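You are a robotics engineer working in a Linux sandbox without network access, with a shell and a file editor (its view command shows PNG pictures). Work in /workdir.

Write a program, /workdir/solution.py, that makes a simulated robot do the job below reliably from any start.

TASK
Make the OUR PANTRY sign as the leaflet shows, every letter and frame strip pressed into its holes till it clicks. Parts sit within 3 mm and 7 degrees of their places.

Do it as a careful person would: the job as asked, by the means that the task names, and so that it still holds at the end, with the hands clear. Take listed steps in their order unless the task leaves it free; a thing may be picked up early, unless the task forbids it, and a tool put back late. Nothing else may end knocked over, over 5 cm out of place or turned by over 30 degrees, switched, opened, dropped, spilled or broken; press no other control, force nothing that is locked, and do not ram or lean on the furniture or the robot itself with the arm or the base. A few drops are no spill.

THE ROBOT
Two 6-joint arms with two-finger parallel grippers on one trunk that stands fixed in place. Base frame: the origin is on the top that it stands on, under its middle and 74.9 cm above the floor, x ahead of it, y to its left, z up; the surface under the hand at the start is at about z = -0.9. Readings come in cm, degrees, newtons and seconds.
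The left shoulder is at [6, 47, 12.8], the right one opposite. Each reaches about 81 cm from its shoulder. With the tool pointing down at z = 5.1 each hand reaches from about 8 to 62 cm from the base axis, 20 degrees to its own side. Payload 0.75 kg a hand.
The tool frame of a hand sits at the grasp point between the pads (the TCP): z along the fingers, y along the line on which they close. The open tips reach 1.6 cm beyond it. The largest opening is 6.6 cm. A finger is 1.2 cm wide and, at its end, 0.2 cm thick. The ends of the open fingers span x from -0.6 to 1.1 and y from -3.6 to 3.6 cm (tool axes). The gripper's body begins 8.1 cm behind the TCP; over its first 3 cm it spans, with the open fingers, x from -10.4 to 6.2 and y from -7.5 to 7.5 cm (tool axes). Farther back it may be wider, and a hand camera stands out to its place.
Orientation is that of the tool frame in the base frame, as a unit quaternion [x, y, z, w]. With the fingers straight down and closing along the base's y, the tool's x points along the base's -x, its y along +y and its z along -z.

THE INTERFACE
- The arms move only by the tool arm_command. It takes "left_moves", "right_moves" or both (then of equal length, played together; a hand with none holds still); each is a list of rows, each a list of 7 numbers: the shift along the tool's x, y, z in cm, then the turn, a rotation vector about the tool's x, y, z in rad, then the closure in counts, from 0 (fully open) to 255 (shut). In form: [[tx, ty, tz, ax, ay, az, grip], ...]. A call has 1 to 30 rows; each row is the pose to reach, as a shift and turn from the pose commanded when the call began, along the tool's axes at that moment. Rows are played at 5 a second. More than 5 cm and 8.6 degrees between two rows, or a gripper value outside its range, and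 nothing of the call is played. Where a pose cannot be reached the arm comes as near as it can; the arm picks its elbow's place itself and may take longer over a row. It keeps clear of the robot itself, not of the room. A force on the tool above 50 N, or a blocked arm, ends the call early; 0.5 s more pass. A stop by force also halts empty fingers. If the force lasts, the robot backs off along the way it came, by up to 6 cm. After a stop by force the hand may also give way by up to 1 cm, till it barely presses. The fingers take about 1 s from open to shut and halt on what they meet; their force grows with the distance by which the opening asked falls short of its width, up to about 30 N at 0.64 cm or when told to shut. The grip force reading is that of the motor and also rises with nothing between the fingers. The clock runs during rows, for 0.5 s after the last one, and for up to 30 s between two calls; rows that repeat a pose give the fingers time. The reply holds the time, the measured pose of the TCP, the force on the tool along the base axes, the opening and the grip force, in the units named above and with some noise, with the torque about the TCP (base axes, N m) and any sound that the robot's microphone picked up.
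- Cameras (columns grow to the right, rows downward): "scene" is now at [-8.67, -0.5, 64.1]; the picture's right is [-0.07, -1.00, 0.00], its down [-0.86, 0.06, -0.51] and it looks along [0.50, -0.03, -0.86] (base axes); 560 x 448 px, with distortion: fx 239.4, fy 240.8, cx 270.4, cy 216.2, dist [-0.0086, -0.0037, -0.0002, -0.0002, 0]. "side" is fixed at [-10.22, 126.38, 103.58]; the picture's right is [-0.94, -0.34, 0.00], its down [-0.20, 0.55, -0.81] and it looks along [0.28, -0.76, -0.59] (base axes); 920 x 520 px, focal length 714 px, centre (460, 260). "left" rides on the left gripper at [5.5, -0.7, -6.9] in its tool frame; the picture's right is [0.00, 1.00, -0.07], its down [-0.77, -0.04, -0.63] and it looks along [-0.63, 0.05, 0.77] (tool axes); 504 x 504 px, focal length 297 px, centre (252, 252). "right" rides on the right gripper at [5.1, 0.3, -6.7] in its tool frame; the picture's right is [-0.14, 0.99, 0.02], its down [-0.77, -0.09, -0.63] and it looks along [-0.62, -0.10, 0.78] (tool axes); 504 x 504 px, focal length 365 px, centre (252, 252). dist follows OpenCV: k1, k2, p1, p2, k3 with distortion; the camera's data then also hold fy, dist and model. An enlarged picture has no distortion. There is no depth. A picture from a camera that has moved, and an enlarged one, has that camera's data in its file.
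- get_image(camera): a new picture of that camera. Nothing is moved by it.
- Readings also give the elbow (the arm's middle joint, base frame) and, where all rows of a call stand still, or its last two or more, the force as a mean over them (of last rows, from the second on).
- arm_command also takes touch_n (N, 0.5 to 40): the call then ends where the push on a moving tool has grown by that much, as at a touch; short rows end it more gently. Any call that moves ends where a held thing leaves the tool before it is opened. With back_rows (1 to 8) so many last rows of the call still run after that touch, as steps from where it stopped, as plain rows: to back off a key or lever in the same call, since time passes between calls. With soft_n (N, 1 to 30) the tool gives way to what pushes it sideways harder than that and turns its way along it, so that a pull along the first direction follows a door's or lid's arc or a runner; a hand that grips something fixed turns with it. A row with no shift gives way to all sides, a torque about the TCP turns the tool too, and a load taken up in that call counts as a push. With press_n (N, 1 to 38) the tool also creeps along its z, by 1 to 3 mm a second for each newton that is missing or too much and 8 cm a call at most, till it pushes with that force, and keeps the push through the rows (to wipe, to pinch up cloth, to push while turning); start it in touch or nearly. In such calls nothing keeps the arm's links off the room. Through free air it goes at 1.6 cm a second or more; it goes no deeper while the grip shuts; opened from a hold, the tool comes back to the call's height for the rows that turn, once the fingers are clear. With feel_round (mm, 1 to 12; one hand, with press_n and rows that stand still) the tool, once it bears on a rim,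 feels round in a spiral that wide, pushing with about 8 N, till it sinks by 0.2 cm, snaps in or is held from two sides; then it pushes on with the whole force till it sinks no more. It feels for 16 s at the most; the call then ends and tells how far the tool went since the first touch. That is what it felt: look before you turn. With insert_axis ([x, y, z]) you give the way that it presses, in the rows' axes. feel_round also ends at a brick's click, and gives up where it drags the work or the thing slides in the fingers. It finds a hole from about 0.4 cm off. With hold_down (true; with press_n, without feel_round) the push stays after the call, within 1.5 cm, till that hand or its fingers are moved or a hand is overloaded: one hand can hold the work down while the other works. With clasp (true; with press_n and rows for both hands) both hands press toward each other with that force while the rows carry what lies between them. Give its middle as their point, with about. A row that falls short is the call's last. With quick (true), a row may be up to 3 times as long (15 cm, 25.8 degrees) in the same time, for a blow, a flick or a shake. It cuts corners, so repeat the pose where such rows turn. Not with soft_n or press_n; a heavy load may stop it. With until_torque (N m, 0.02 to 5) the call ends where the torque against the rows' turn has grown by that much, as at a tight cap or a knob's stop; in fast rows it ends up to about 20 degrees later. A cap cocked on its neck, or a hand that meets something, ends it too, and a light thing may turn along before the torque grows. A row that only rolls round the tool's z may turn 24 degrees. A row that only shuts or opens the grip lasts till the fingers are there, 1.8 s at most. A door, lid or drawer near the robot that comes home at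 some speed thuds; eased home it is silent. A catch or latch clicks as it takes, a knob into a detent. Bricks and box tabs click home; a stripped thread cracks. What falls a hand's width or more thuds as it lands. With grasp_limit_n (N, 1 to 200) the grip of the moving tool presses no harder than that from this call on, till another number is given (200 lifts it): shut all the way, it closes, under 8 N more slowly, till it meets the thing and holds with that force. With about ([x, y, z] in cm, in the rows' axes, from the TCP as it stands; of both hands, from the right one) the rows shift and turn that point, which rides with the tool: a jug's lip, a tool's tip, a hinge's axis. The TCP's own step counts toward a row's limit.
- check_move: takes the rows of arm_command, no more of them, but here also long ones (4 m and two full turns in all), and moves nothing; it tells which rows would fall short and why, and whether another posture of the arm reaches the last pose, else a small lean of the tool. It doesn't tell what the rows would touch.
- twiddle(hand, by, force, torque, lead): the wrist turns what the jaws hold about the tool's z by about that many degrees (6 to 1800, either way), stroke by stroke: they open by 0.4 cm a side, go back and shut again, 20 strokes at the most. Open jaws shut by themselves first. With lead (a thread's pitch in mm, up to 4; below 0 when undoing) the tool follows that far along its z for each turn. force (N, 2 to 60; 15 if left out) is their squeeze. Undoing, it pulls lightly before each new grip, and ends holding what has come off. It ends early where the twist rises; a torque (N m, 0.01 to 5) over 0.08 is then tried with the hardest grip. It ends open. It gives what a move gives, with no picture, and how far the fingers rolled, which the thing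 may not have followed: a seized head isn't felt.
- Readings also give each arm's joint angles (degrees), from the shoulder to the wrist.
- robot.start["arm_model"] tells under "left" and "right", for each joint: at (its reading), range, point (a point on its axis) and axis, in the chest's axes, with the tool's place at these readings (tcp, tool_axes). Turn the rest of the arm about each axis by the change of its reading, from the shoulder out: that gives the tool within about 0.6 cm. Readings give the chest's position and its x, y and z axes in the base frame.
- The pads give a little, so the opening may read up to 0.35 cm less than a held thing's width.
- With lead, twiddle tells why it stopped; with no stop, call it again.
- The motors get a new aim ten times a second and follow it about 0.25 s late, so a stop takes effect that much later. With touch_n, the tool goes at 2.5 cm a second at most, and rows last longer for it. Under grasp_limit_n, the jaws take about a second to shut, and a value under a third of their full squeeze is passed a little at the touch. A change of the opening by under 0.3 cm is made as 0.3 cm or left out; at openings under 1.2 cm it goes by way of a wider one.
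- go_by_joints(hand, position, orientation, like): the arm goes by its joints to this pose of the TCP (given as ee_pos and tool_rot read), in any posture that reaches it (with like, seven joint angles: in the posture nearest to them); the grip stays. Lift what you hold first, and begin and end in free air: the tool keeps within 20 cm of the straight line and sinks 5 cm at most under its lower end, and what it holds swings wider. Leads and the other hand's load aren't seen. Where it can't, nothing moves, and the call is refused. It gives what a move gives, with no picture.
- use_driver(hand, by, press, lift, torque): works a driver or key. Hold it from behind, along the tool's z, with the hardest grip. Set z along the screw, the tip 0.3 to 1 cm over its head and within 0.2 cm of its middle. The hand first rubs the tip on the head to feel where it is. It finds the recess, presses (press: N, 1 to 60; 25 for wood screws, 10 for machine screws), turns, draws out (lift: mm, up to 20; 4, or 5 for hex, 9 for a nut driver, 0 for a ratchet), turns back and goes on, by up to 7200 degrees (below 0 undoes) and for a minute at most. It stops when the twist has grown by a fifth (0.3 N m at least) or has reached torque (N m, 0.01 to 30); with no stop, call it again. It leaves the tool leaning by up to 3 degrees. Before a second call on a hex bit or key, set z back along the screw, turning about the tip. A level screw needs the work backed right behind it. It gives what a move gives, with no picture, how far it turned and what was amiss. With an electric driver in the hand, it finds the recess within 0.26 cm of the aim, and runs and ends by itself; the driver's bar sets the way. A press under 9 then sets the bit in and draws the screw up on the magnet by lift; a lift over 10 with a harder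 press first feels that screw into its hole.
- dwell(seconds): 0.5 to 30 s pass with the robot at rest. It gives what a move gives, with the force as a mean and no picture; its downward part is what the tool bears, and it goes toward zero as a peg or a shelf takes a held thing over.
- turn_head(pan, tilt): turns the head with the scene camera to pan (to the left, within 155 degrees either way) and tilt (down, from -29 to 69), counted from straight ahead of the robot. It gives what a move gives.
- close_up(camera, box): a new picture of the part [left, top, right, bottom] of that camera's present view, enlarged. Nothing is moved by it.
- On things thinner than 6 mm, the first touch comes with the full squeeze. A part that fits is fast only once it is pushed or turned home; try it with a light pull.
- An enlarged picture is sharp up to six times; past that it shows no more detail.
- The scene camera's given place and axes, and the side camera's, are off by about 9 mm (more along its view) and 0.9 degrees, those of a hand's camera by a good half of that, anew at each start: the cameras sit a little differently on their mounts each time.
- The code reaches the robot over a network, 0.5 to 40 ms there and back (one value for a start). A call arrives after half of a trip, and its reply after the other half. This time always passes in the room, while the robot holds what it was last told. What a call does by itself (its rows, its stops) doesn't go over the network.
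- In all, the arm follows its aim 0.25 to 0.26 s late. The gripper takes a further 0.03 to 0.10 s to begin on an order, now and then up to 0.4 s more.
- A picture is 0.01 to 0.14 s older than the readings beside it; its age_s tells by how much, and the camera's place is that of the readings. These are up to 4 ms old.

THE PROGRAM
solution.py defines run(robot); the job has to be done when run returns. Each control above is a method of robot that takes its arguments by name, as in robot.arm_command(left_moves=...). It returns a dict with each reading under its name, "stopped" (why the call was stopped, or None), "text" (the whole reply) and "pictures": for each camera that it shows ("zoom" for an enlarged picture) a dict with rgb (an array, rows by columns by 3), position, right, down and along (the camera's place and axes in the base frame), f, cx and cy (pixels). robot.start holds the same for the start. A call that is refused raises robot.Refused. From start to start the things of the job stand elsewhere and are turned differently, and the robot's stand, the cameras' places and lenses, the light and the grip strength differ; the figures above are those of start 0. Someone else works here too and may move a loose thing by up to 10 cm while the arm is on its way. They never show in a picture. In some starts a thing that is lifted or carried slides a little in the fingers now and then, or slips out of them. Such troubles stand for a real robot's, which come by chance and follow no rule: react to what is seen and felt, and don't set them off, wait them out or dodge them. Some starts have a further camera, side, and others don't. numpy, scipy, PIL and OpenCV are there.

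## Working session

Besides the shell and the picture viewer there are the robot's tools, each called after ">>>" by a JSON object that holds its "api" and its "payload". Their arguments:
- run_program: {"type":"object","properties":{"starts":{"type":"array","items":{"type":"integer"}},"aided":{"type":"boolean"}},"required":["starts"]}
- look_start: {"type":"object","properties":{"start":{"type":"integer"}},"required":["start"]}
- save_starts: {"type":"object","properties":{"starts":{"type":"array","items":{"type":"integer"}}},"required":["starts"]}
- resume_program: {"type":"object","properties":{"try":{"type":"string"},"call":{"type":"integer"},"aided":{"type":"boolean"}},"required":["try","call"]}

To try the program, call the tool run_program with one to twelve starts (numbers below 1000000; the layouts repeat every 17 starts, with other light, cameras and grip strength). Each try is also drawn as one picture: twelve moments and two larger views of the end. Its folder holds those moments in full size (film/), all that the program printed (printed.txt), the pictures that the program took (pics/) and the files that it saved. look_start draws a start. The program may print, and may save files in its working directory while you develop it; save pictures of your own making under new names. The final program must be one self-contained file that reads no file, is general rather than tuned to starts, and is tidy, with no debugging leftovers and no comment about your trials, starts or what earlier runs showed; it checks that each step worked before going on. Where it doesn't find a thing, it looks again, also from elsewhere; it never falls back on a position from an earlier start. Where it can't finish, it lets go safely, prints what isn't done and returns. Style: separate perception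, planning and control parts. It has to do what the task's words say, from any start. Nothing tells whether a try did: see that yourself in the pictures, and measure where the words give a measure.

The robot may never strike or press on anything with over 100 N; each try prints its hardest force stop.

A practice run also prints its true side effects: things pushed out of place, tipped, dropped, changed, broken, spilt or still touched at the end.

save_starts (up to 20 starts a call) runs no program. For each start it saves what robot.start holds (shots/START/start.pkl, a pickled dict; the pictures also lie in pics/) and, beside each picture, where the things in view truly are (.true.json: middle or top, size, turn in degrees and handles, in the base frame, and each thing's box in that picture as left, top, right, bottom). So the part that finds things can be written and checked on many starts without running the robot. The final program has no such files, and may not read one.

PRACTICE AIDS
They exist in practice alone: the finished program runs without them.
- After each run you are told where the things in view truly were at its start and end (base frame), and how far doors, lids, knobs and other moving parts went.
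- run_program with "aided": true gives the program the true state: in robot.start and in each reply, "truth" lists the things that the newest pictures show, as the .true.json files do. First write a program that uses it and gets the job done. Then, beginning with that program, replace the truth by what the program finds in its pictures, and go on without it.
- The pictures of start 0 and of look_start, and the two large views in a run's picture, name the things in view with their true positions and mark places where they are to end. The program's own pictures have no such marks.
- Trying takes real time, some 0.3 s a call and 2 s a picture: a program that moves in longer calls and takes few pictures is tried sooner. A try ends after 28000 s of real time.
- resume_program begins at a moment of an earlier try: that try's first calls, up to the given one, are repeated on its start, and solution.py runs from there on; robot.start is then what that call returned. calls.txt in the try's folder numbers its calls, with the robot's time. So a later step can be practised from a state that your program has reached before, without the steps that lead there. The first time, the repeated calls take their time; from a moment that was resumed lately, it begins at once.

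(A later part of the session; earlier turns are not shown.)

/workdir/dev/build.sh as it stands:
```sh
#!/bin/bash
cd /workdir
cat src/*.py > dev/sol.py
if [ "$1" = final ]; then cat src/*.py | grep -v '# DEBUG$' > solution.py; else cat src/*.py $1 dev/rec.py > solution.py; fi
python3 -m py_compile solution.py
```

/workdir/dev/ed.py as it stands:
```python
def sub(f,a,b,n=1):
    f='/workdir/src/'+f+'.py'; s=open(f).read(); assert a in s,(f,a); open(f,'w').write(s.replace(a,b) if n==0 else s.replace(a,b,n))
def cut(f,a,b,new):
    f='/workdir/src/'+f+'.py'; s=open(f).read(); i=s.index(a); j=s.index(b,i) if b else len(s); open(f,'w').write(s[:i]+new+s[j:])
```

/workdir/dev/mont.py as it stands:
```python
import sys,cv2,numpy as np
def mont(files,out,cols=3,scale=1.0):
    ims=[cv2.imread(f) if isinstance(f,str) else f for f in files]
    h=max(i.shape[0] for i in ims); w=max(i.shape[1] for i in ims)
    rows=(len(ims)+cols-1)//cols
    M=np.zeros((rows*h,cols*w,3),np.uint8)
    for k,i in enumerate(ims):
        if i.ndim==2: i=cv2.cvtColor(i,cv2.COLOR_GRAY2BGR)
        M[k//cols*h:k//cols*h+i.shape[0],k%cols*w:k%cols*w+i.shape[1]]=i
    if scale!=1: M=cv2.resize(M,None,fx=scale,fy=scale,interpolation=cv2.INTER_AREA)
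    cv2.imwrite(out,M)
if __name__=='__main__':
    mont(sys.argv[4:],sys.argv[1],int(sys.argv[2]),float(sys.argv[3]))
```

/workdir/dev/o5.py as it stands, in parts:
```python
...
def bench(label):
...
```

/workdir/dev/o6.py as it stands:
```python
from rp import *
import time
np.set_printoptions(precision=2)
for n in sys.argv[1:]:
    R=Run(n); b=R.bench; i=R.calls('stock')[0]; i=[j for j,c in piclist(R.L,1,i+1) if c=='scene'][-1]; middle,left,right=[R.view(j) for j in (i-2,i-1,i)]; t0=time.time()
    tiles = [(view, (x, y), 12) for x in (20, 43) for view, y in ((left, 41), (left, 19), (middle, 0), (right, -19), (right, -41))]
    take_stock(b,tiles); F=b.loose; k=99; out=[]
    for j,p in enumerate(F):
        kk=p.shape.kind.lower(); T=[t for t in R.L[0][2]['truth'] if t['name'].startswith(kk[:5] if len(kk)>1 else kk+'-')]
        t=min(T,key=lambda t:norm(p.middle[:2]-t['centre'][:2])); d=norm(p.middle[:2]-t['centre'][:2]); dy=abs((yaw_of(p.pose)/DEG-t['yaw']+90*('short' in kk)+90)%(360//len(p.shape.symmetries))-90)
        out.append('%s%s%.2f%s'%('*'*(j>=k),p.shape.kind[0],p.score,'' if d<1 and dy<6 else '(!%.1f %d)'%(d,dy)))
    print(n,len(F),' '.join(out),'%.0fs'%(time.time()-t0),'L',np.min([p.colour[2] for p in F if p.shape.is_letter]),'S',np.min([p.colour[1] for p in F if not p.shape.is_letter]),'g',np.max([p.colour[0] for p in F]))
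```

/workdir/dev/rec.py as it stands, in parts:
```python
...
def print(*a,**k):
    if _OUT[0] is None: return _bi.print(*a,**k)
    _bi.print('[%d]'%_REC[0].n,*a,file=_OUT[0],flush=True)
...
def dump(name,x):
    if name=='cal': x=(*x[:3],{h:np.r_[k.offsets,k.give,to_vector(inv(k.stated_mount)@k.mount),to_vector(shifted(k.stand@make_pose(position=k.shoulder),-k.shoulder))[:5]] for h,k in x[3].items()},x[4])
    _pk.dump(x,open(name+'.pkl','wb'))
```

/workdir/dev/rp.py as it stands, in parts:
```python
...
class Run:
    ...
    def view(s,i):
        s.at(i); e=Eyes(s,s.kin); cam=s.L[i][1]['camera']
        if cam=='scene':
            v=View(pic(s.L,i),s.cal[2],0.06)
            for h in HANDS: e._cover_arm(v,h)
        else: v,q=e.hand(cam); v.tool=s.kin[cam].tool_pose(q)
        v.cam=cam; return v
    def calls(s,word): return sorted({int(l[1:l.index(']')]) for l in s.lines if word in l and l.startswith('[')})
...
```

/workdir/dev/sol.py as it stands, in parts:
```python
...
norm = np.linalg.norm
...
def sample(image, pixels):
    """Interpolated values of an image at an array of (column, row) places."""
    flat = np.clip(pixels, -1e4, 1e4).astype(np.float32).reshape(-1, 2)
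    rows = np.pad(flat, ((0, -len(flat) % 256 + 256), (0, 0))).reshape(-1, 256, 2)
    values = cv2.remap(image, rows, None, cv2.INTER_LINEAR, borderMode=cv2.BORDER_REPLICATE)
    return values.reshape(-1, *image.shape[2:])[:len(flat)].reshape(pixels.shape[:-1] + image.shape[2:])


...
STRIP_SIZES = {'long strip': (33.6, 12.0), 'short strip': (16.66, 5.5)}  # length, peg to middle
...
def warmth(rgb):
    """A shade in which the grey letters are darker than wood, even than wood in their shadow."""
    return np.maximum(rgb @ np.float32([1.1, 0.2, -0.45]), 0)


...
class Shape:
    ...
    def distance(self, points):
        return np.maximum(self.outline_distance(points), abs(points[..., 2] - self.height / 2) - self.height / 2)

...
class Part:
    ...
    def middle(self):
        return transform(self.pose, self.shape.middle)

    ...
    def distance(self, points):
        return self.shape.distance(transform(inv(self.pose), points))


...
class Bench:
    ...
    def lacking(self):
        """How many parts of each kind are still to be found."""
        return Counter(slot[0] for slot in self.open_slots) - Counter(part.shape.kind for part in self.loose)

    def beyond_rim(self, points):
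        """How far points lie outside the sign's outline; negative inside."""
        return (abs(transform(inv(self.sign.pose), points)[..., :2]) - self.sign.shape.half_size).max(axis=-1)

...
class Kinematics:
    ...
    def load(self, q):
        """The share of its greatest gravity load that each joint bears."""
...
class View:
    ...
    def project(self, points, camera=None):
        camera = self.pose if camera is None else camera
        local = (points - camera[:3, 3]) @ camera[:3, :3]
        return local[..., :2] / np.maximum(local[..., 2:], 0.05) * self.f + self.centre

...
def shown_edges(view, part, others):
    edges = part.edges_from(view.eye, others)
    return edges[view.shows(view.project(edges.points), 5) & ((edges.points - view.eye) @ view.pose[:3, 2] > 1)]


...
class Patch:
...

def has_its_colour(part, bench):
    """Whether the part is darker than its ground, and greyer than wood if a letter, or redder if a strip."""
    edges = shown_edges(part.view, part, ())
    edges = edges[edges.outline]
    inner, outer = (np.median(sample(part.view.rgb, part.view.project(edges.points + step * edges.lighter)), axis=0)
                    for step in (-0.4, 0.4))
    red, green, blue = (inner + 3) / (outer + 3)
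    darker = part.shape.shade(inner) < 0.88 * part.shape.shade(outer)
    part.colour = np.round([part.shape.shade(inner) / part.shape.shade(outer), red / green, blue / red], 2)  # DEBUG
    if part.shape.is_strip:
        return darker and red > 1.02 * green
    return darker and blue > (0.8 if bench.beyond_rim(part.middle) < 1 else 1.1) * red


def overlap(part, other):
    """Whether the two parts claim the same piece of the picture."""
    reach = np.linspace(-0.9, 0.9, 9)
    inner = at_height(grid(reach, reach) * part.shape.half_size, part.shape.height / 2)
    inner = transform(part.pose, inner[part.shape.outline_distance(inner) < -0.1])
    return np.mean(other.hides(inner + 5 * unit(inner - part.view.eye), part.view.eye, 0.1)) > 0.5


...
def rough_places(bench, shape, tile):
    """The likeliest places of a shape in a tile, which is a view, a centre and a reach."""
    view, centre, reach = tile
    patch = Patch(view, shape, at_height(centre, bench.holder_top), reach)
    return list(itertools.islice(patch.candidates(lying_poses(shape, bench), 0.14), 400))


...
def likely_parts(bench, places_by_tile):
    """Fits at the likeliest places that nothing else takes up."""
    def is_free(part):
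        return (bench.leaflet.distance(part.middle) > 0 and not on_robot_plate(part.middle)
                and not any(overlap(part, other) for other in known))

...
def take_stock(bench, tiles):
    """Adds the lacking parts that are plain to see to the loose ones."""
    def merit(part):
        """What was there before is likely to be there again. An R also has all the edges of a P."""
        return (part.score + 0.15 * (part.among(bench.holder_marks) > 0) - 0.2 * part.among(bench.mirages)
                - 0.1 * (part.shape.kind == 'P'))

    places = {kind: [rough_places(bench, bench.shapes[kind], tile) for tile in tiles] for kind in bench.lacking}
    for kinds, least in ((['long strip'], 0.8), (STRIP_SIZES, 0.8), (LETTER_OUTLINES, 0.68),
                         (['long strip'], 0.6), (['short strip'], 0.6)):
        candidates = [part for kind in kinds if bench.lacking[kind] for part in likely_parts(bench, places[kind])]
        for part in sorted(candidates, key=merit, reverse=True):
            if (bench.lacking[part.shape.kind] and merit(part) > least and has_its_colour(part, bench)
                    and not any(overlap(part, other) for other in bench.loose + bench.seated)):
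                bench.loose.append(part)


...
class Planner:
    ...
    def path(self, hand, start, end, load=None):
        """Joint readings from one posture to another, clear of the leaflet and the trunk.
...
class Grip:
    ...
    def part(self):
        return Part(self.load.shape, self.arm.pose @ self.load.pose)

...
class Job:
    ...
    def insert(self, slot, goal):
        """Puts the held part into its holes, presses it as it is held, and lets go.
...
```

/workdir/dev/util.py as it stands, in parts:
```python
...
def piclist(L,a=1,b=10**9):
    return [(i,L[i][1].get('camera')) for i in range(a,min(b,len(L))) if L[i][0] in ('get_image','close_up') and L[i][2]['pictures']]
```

```bash
cd /workdir/dev && ls ../runs | tr '\n' ' '; cat > o13.py <<'EOF'
from rp import *
np.set_printoptions(precision=2,suppress=True,linewidth=200)
def feats(p):
    v=p.view; e=shown_edges(v,p,()); e=e[e.outline]
    inn=np.vstack([sample(v.rgb,v.project(e.points+s*e.lighter)) for s in (-.25,-.5,-.75)]); out=sample(v.rgb,v.project(e.points+.4*e.lighter))
    return inn,out
res=[]
for n in sys.argv[2:]:
    R=Run(n); b=R.bench; i=R.calls('stock')[0]; i=[j for j,c in piclist(R.L,1,i+1) if c=='scene'][-1]; middle,left,right=[R.view(j) for j in (i-2,i-1,i)]
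    tiles = [(view, (x, y), 12) for x in (20, 43) for view, y in ((left, 41), (left, 19), (middle, 0), (right, -19), (right, -41))]
    places={k:[rough_places(b,b.shapes[k],t) for t in tiles] for k in STRIP_SIZES}
    for k in ('long strip','long strip','short strip','short strip'):
        T=[t for t in R.L[0][2]['truth'] if t['name'].startswith(k[:5])]
        for p in sorted(likely_parts(b,places[k]),key=lambda p:-p.score):
            if b.lacking[k] and min(norm(p.middle[:2]-t['centre'][:2]) for t in T)<1.6 and not any(overlap(p,o) for o in b.loose):
                b.loose.append(p); has_its_colour(p,b); res.append((n,True,k,p.score,p.middle,p.colour,feats(p)))
    for k in STRIP_SIZES:
        F=[]
        for p in sorted(likely_parts(b,places[k]),key=lambda p:-p.score):
            if p.score>.55 and not any(overlap(p,o) for o in b.loose+F):
                F.append(p); has_its_colour(p,b); res.append((n,False,k,p.score,p.middle,p.colour,feats(p)))
pickle.dump(res,open('/tmp/o13_%s.pkl'%sys.argv[1],'wb'))
EOF
(python3 o13.py a 16_17 16_18 16_19 16_21 16_22 16_23 16_24 16_26 16_27 & python3 o13.py b 16_28 16_29 16_33 17_37 17_42 17_46 17_47 17_48 17_49; wait)
cat > o14.py <<'EOF'
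import pickle,numpy as np
np.set_printoptions(precision=2,suppress=True,linewidth=200)
res=sum((pickle.load(open('/tmp/o13_%s.pkl'%k,'rb')) for k in 'ab'),[])
g=lambda c:c@np.array([-.2,1.1,.1])
for tv in (True,False):
  for n,t,k,s,m,c,(inn,out) in res:
    if t==tv and (not t and s>.6 or t and (s<.9 or c[0]>.7 or c[1]<1.06)):
        i=np.median(inn,0); print(n,t,k[0],'%.2f'%s,m[:2].round(),c,i.round(),np.median(out,0).round(),'r/g %.2f b/g %.2f'%(i[0]/i[1],i[2]/i[1]),'q25 %.2f'%(np.percentile(g(inn),25)/np.median(g(out))))
EOF
python3 o14.py
```

```text
002_start9 003_start9 004_start9 005_start14 005_start5 006_start5 007_start8 008_start8 009_start3 010_start0 010_start16 010_start2 010_start6 010_start7 010_start8 011_start2 012_start2 013_start2 014_start2 015_start2 016_start17 016_start18 016_start19 016_start21 016_start22 016_start23 016_start24 016_start26 016_start27 016_start28 016_start29 016_start33 017_start37 017_start42 017_start46 017_start47 017_start48 017_start49 16_23 True l 0.90 [ 29. -27.] [0.66 1.02 0.98] [148. 114.  99.] [191. 142. 116.] r/g 1.30 b/g 0.87 q25 0.43
17_42 True s 0.87 [ 33. -19.] [0.55 1.13 0.8 ] [100.  69.  46.] [134. 103.  72.] r/g 1.45 b/g 0.66 q25 0.46
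17_47 True l 0.81 [ 25. -23.] [0.74 1.01 1.07] [131.  98.  84.] [171. 131. 103.] r/g 1.34 b/g 0.85 q25 0.41
17_47 True s 0.96 [ 21. -15.] [0.93 1.07 1.29] [136. 101.  85.] [141. 110.  65.] r/g 1.35 b/g 0.84 q25 0.86
17_49 True s 0.96 [ 28. -12.] [0.85 1.03 0.93] [128. 107.  82.] [145. 123.  97.] r/g 1.20 b/g 0.77 q25 0.74
16_17 False s 0.74 [54. -5.] [0.68 1.04 0.61] [165. 128.  72.] [226. 182. 160.] r/g 1.28 b/g 0.56 q25 0.55
16_19 False s 0.65 [52. 27.] [0.76 1.04 0.93] [153. 104.  67.] [189. 133.  90.] r/g 1.47 b/g 0.65 q25 0.71
16_24 False s 0.61 [48. -5.] [0.46 1.3  0.59] [126.  90.  62.] [188. 175. 159.] r/g 1.40 b/g 0.69 q25 0.42
16_27 False s 0.97 [ 36. -29.] [0.56 1.08 0.77] [97. 64. 47.] [141.  97.  77.] r/g 1.52 b/g 0.73 q25 0.37
16_29 False l 0.69 [ 52. -11.] [0.57 1.18 0.83] [126.  95.  78.] [166. 154. 130.] r/g 1.32 b/g 0.82 q25 0.51
16_29 False s 0.69 [52. -8.] [0.56 1.26 0.77] [127.  95.  78.] [168. 159. 135.] r/g 1.33 b/g 0.82 q25 0.48
17_46 False l 0.69 [ 52. -11.] [0.6  1.19 0.67] [139.  95.  54.] [161. 132. 102.] r/g 1.46 b/g 0.57 q25 0.56
17_46 False s 0.69 [52. -8.] [0.66 1.24 0.58] [141.  96.  53.] [158. 131. 104.] r/g 1.48 b/g 0.55 q25 0.54
17_48 False l 0.66 [ 54. -54.] [0.48 1.1  0.8 ] [74. 49. 35.] [128.  95.  79.] r/g 1.49 b/g 0.71 q25 0.43
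```

```bash
cd /workdir && cat > /tmp/e.py <<'EOF'
import sys; sys.path.insert(0,'/workdir/dev')
from ed import *
cut('31_parts','def has_its_colour','def overlap','''def is_grey(letter, bench):
    """Whether what looks like a letter is darker than its ground, and greyer than wood."""
    edges = shown_edges(letter.view, letter, ())
    edges = edges[edges.outline]
    inner, outer = (np.median(sample(letter.view.rgb, letter.view.project(edges.points + step * edges.lighter)), axis=0)
                    for step in (-0.4, 0.4))
    red, _, blue = (inner + 3) / (outer + 3)
    return warmth(inner) < 0.88 * warmth(outer) and blue > (0.8 if bench.beyond_rim(letter.middle) < 1 else 1.1) * red


''')
sub('31_parts','''            if (bench.lacking[part.shape.kind] and merit(part) > least and has_its_colour(part, bench)
''','''            if (bench.lacking[part.shape.kind] and merit(part) > least and (part.shape.is_strip or is_grey(part, bench))
''')
sub('31_parts','bench.leaflet.distance(part.middle) > 0 and','bench.leaflet.distance(part.middle) > 2 and')
EOF
python3 /tmp/e.py && dev/build.sh && cd dev && sed -i "s/,'L',np.min.*$/)/" o6.py && (python3 o6.py 17_47 17_49 16_23 16_29 & python3 o6.py 17_46 16_27 16_33 16_19; wait); cat mkcal.py; cat e5.py; cat rec.py
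```

```text
17_47 13 l0.94 l0.81 s1.00 s0.96 Y0.98 U0.96 O0.95 T0.94 N0.88 R0.88 A0.88 R0.87 P0.91 40s
17_49 13 l1.00 l1.00 s1.00 s0.96(!1.4 1) Y0.98 U0.96 T0.95 N0.95 O0.93 R0.88 A0.87 R0.84 P0.91 42s
16_23 13 l1.00 s1.00 s1.00 l0.90 N0.97 U0.97 O0.96 Y0.96 A0.95 T0.95 R0.90 R0.89 P0.92 38s
16_29 13 l1.00 l1.00 s1.00 s1.00 Y0.98 T0.95 U0.95 O0.93 N0.91 A0.88 R0.88 R0.84 P0.90 41s
17_46 13 l1.00 l0.95 s1.00 s1.00 Y0.99 T0.95 U0.95 O0.93 N0.89 A0.88 R0.87 R0.84 P0.90 44s
16_27 13 l1.00(!1.2 0) l1.00(!1.2 0) s1.00(!1.2 0) Y0.98 T0.95 U0.94 O0.93 R0.88 N0.88 R0.88 A0.87 P0.90 s0.97(!2.0 1) 36s
16_33 13 l1.00 l1.00 s1.00 s1.00 N0.97 U0.95 O0.95 T0.95 R0.89 R0.88 Y0.87 A0.87 P0.91 45s
16_19 13 l1.00 l1.00 s1.00 s1.00 O0.96 Y0.96 N0.95 U0.95 T0.95 R0.90 R0.89 A0.87 P0.93 38s
import sys,pickle,numpy as np
sys.path.insert(0,'dev'); from util import rundir,load
c=pickle.load(open(rundir(sys.argv[1])+'/cal.pkl','rb')); s=load(sys.argv[1])[0][2]
print('CAL=',repr((c[0].tolist(),float(c[1]),c[2].tolist(),{h:v.tolist() for h,v in c[3].items()},c[4].tolist())))
S={k:s[k] for k in ('arm_model','chest position','left_ee_pos','right_ee_pos')}
S['pictures']={h:{k:np.array(s['pictures'][h][k]).tolist() for k in ('position','right','down','along')} for h in ('left','right')}
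print('START0=',repr(S))
print('''
def resumed(robot):
    robot.start['pictures']=START0['pictures']; job=Job(robot)
    for h,k in job.kinematics.items(): k.__init__(START0,h); k.set_errors(np.array(CAL[3][h])); job.arms[h]._lose_track()
    job.bench=Bench(np.array(CAL[0]),CAL[1]); job.bench.leaflet=Part(Leaflet(),np.array(CAL[4])); job.planner=Planner(job.bench,job.kinematics)
    p=robot.get_image(camera='scene')['pictures']['scene']; job.eyes.overview=View(p,np.array(CAL[2]))
    return job
''')
def run(robot):
    job=resumed(robot); arm=job.arms['right']; arm.opening=0
    T=arm.pose; up=(T[:3,:3].T@UP*2.5).tolist()
    job.link.call('arm_command',right_moves=[[*up,0,0,0,255]]*3)
    arm._lose_track(); arm.jump(arm.aim)
    for s in SLOTS[:12]: job.bench.seat(s)
    job.find_sign(); seat=job.bench.goals(SLOTS[11])[0]; shape=job.bench.shapes['short strip']
    print('was at',transform(inv(seat)@T,FINGER_END))
    arm=job.arms['left']; arm.opening=0
    for k,s in enumerate((4,3,2,1,0)):
        tool=make_pose(rot_z(9.5*DEG)@DOWN,transform(seat,(s,0,shape.height)))@make_pose(position=-FINGER_END)
        if k==0: job.move(arm,arm.joints_for(shifted(tool,UP*3)))
        arm.glide(shifted(tool,UP*1.2),speed=4); arm.home_in(shifted(tool,UP*.5),[FINGER_END],.15); arm.glide(shifted(tool,UP*-.1),speed=2,free=False)
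        print('site',s,arm.miss(tool,FINGER_END))
        ok=arm.press(transform(tool,FINGER_END),42,.8)
        job.lift(arm,1.3)
        if ok: break

# ---- development recorder ----
import pickle as _pk, builtins as _bi, traceback as _tb
class _Rec:
    def __init__(s, robot):
        s._r=robot; s.start=robot.start; s.Refused=robot.Refused; s.n=0; s.log=[('start',{},s._strip(robot.start))]
    def _strip(s,r):
        d={k:v for k,v in r.items() if k!='pictures'}
        d['pictures']={c:{k:v for k,v in p.items() if k!='rgb'} for c,p in r.get('pictures',{}).items()}
        return d
    def __getattr__(s,name):
        f=getattr(s._r,name)
        def g(**kw):
            try: r=f(**kw)
            except s.Refused as e:
                s.n+=1; s.log.append((name,kw,{'refused':str(e),'pictures':{}})); print('REFUSED',name,e); raise
            s.n+=1; s.log.append((name,kw,s._strip(r)))
            return r
        return g
_REC=[None]; _OUT=[None]
def print(*a,**k):
    if _OUT[0] is None: return _bi.print(*a,**k)
    _bi.print('[%d]'%_REC[0].n,*a,file=_OUT[0],flush=True)
_run=run
def run(robot):
    np.set_printoptions(precision=2,suppress=True,linewidth=200)
    _REC[0]=rec=_Rec(robot); _OUT[0]=open('log.txt','w')
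    try: _run(rec)
    except Exception:
        print(_tb.format_exc()); _bi.print(_tb.format_exc()[-600:])
    finally: _pk.dump(rec.log,open('log.pkl','wb'))
def dump(name,x):
    if name=='cal': x=(*x[:3],{h:np.r_[k.offsets,k.give,to_vector(inv(k.stated_mount)@k.mount),to_vector(shifted(k.stand@make_pose(position=k.shoulder),-k.shoulder))[:5]] for h,k in x[3].items()},x[4])
    _pk.dump(x,open(name+'.pkl','wb'))
```

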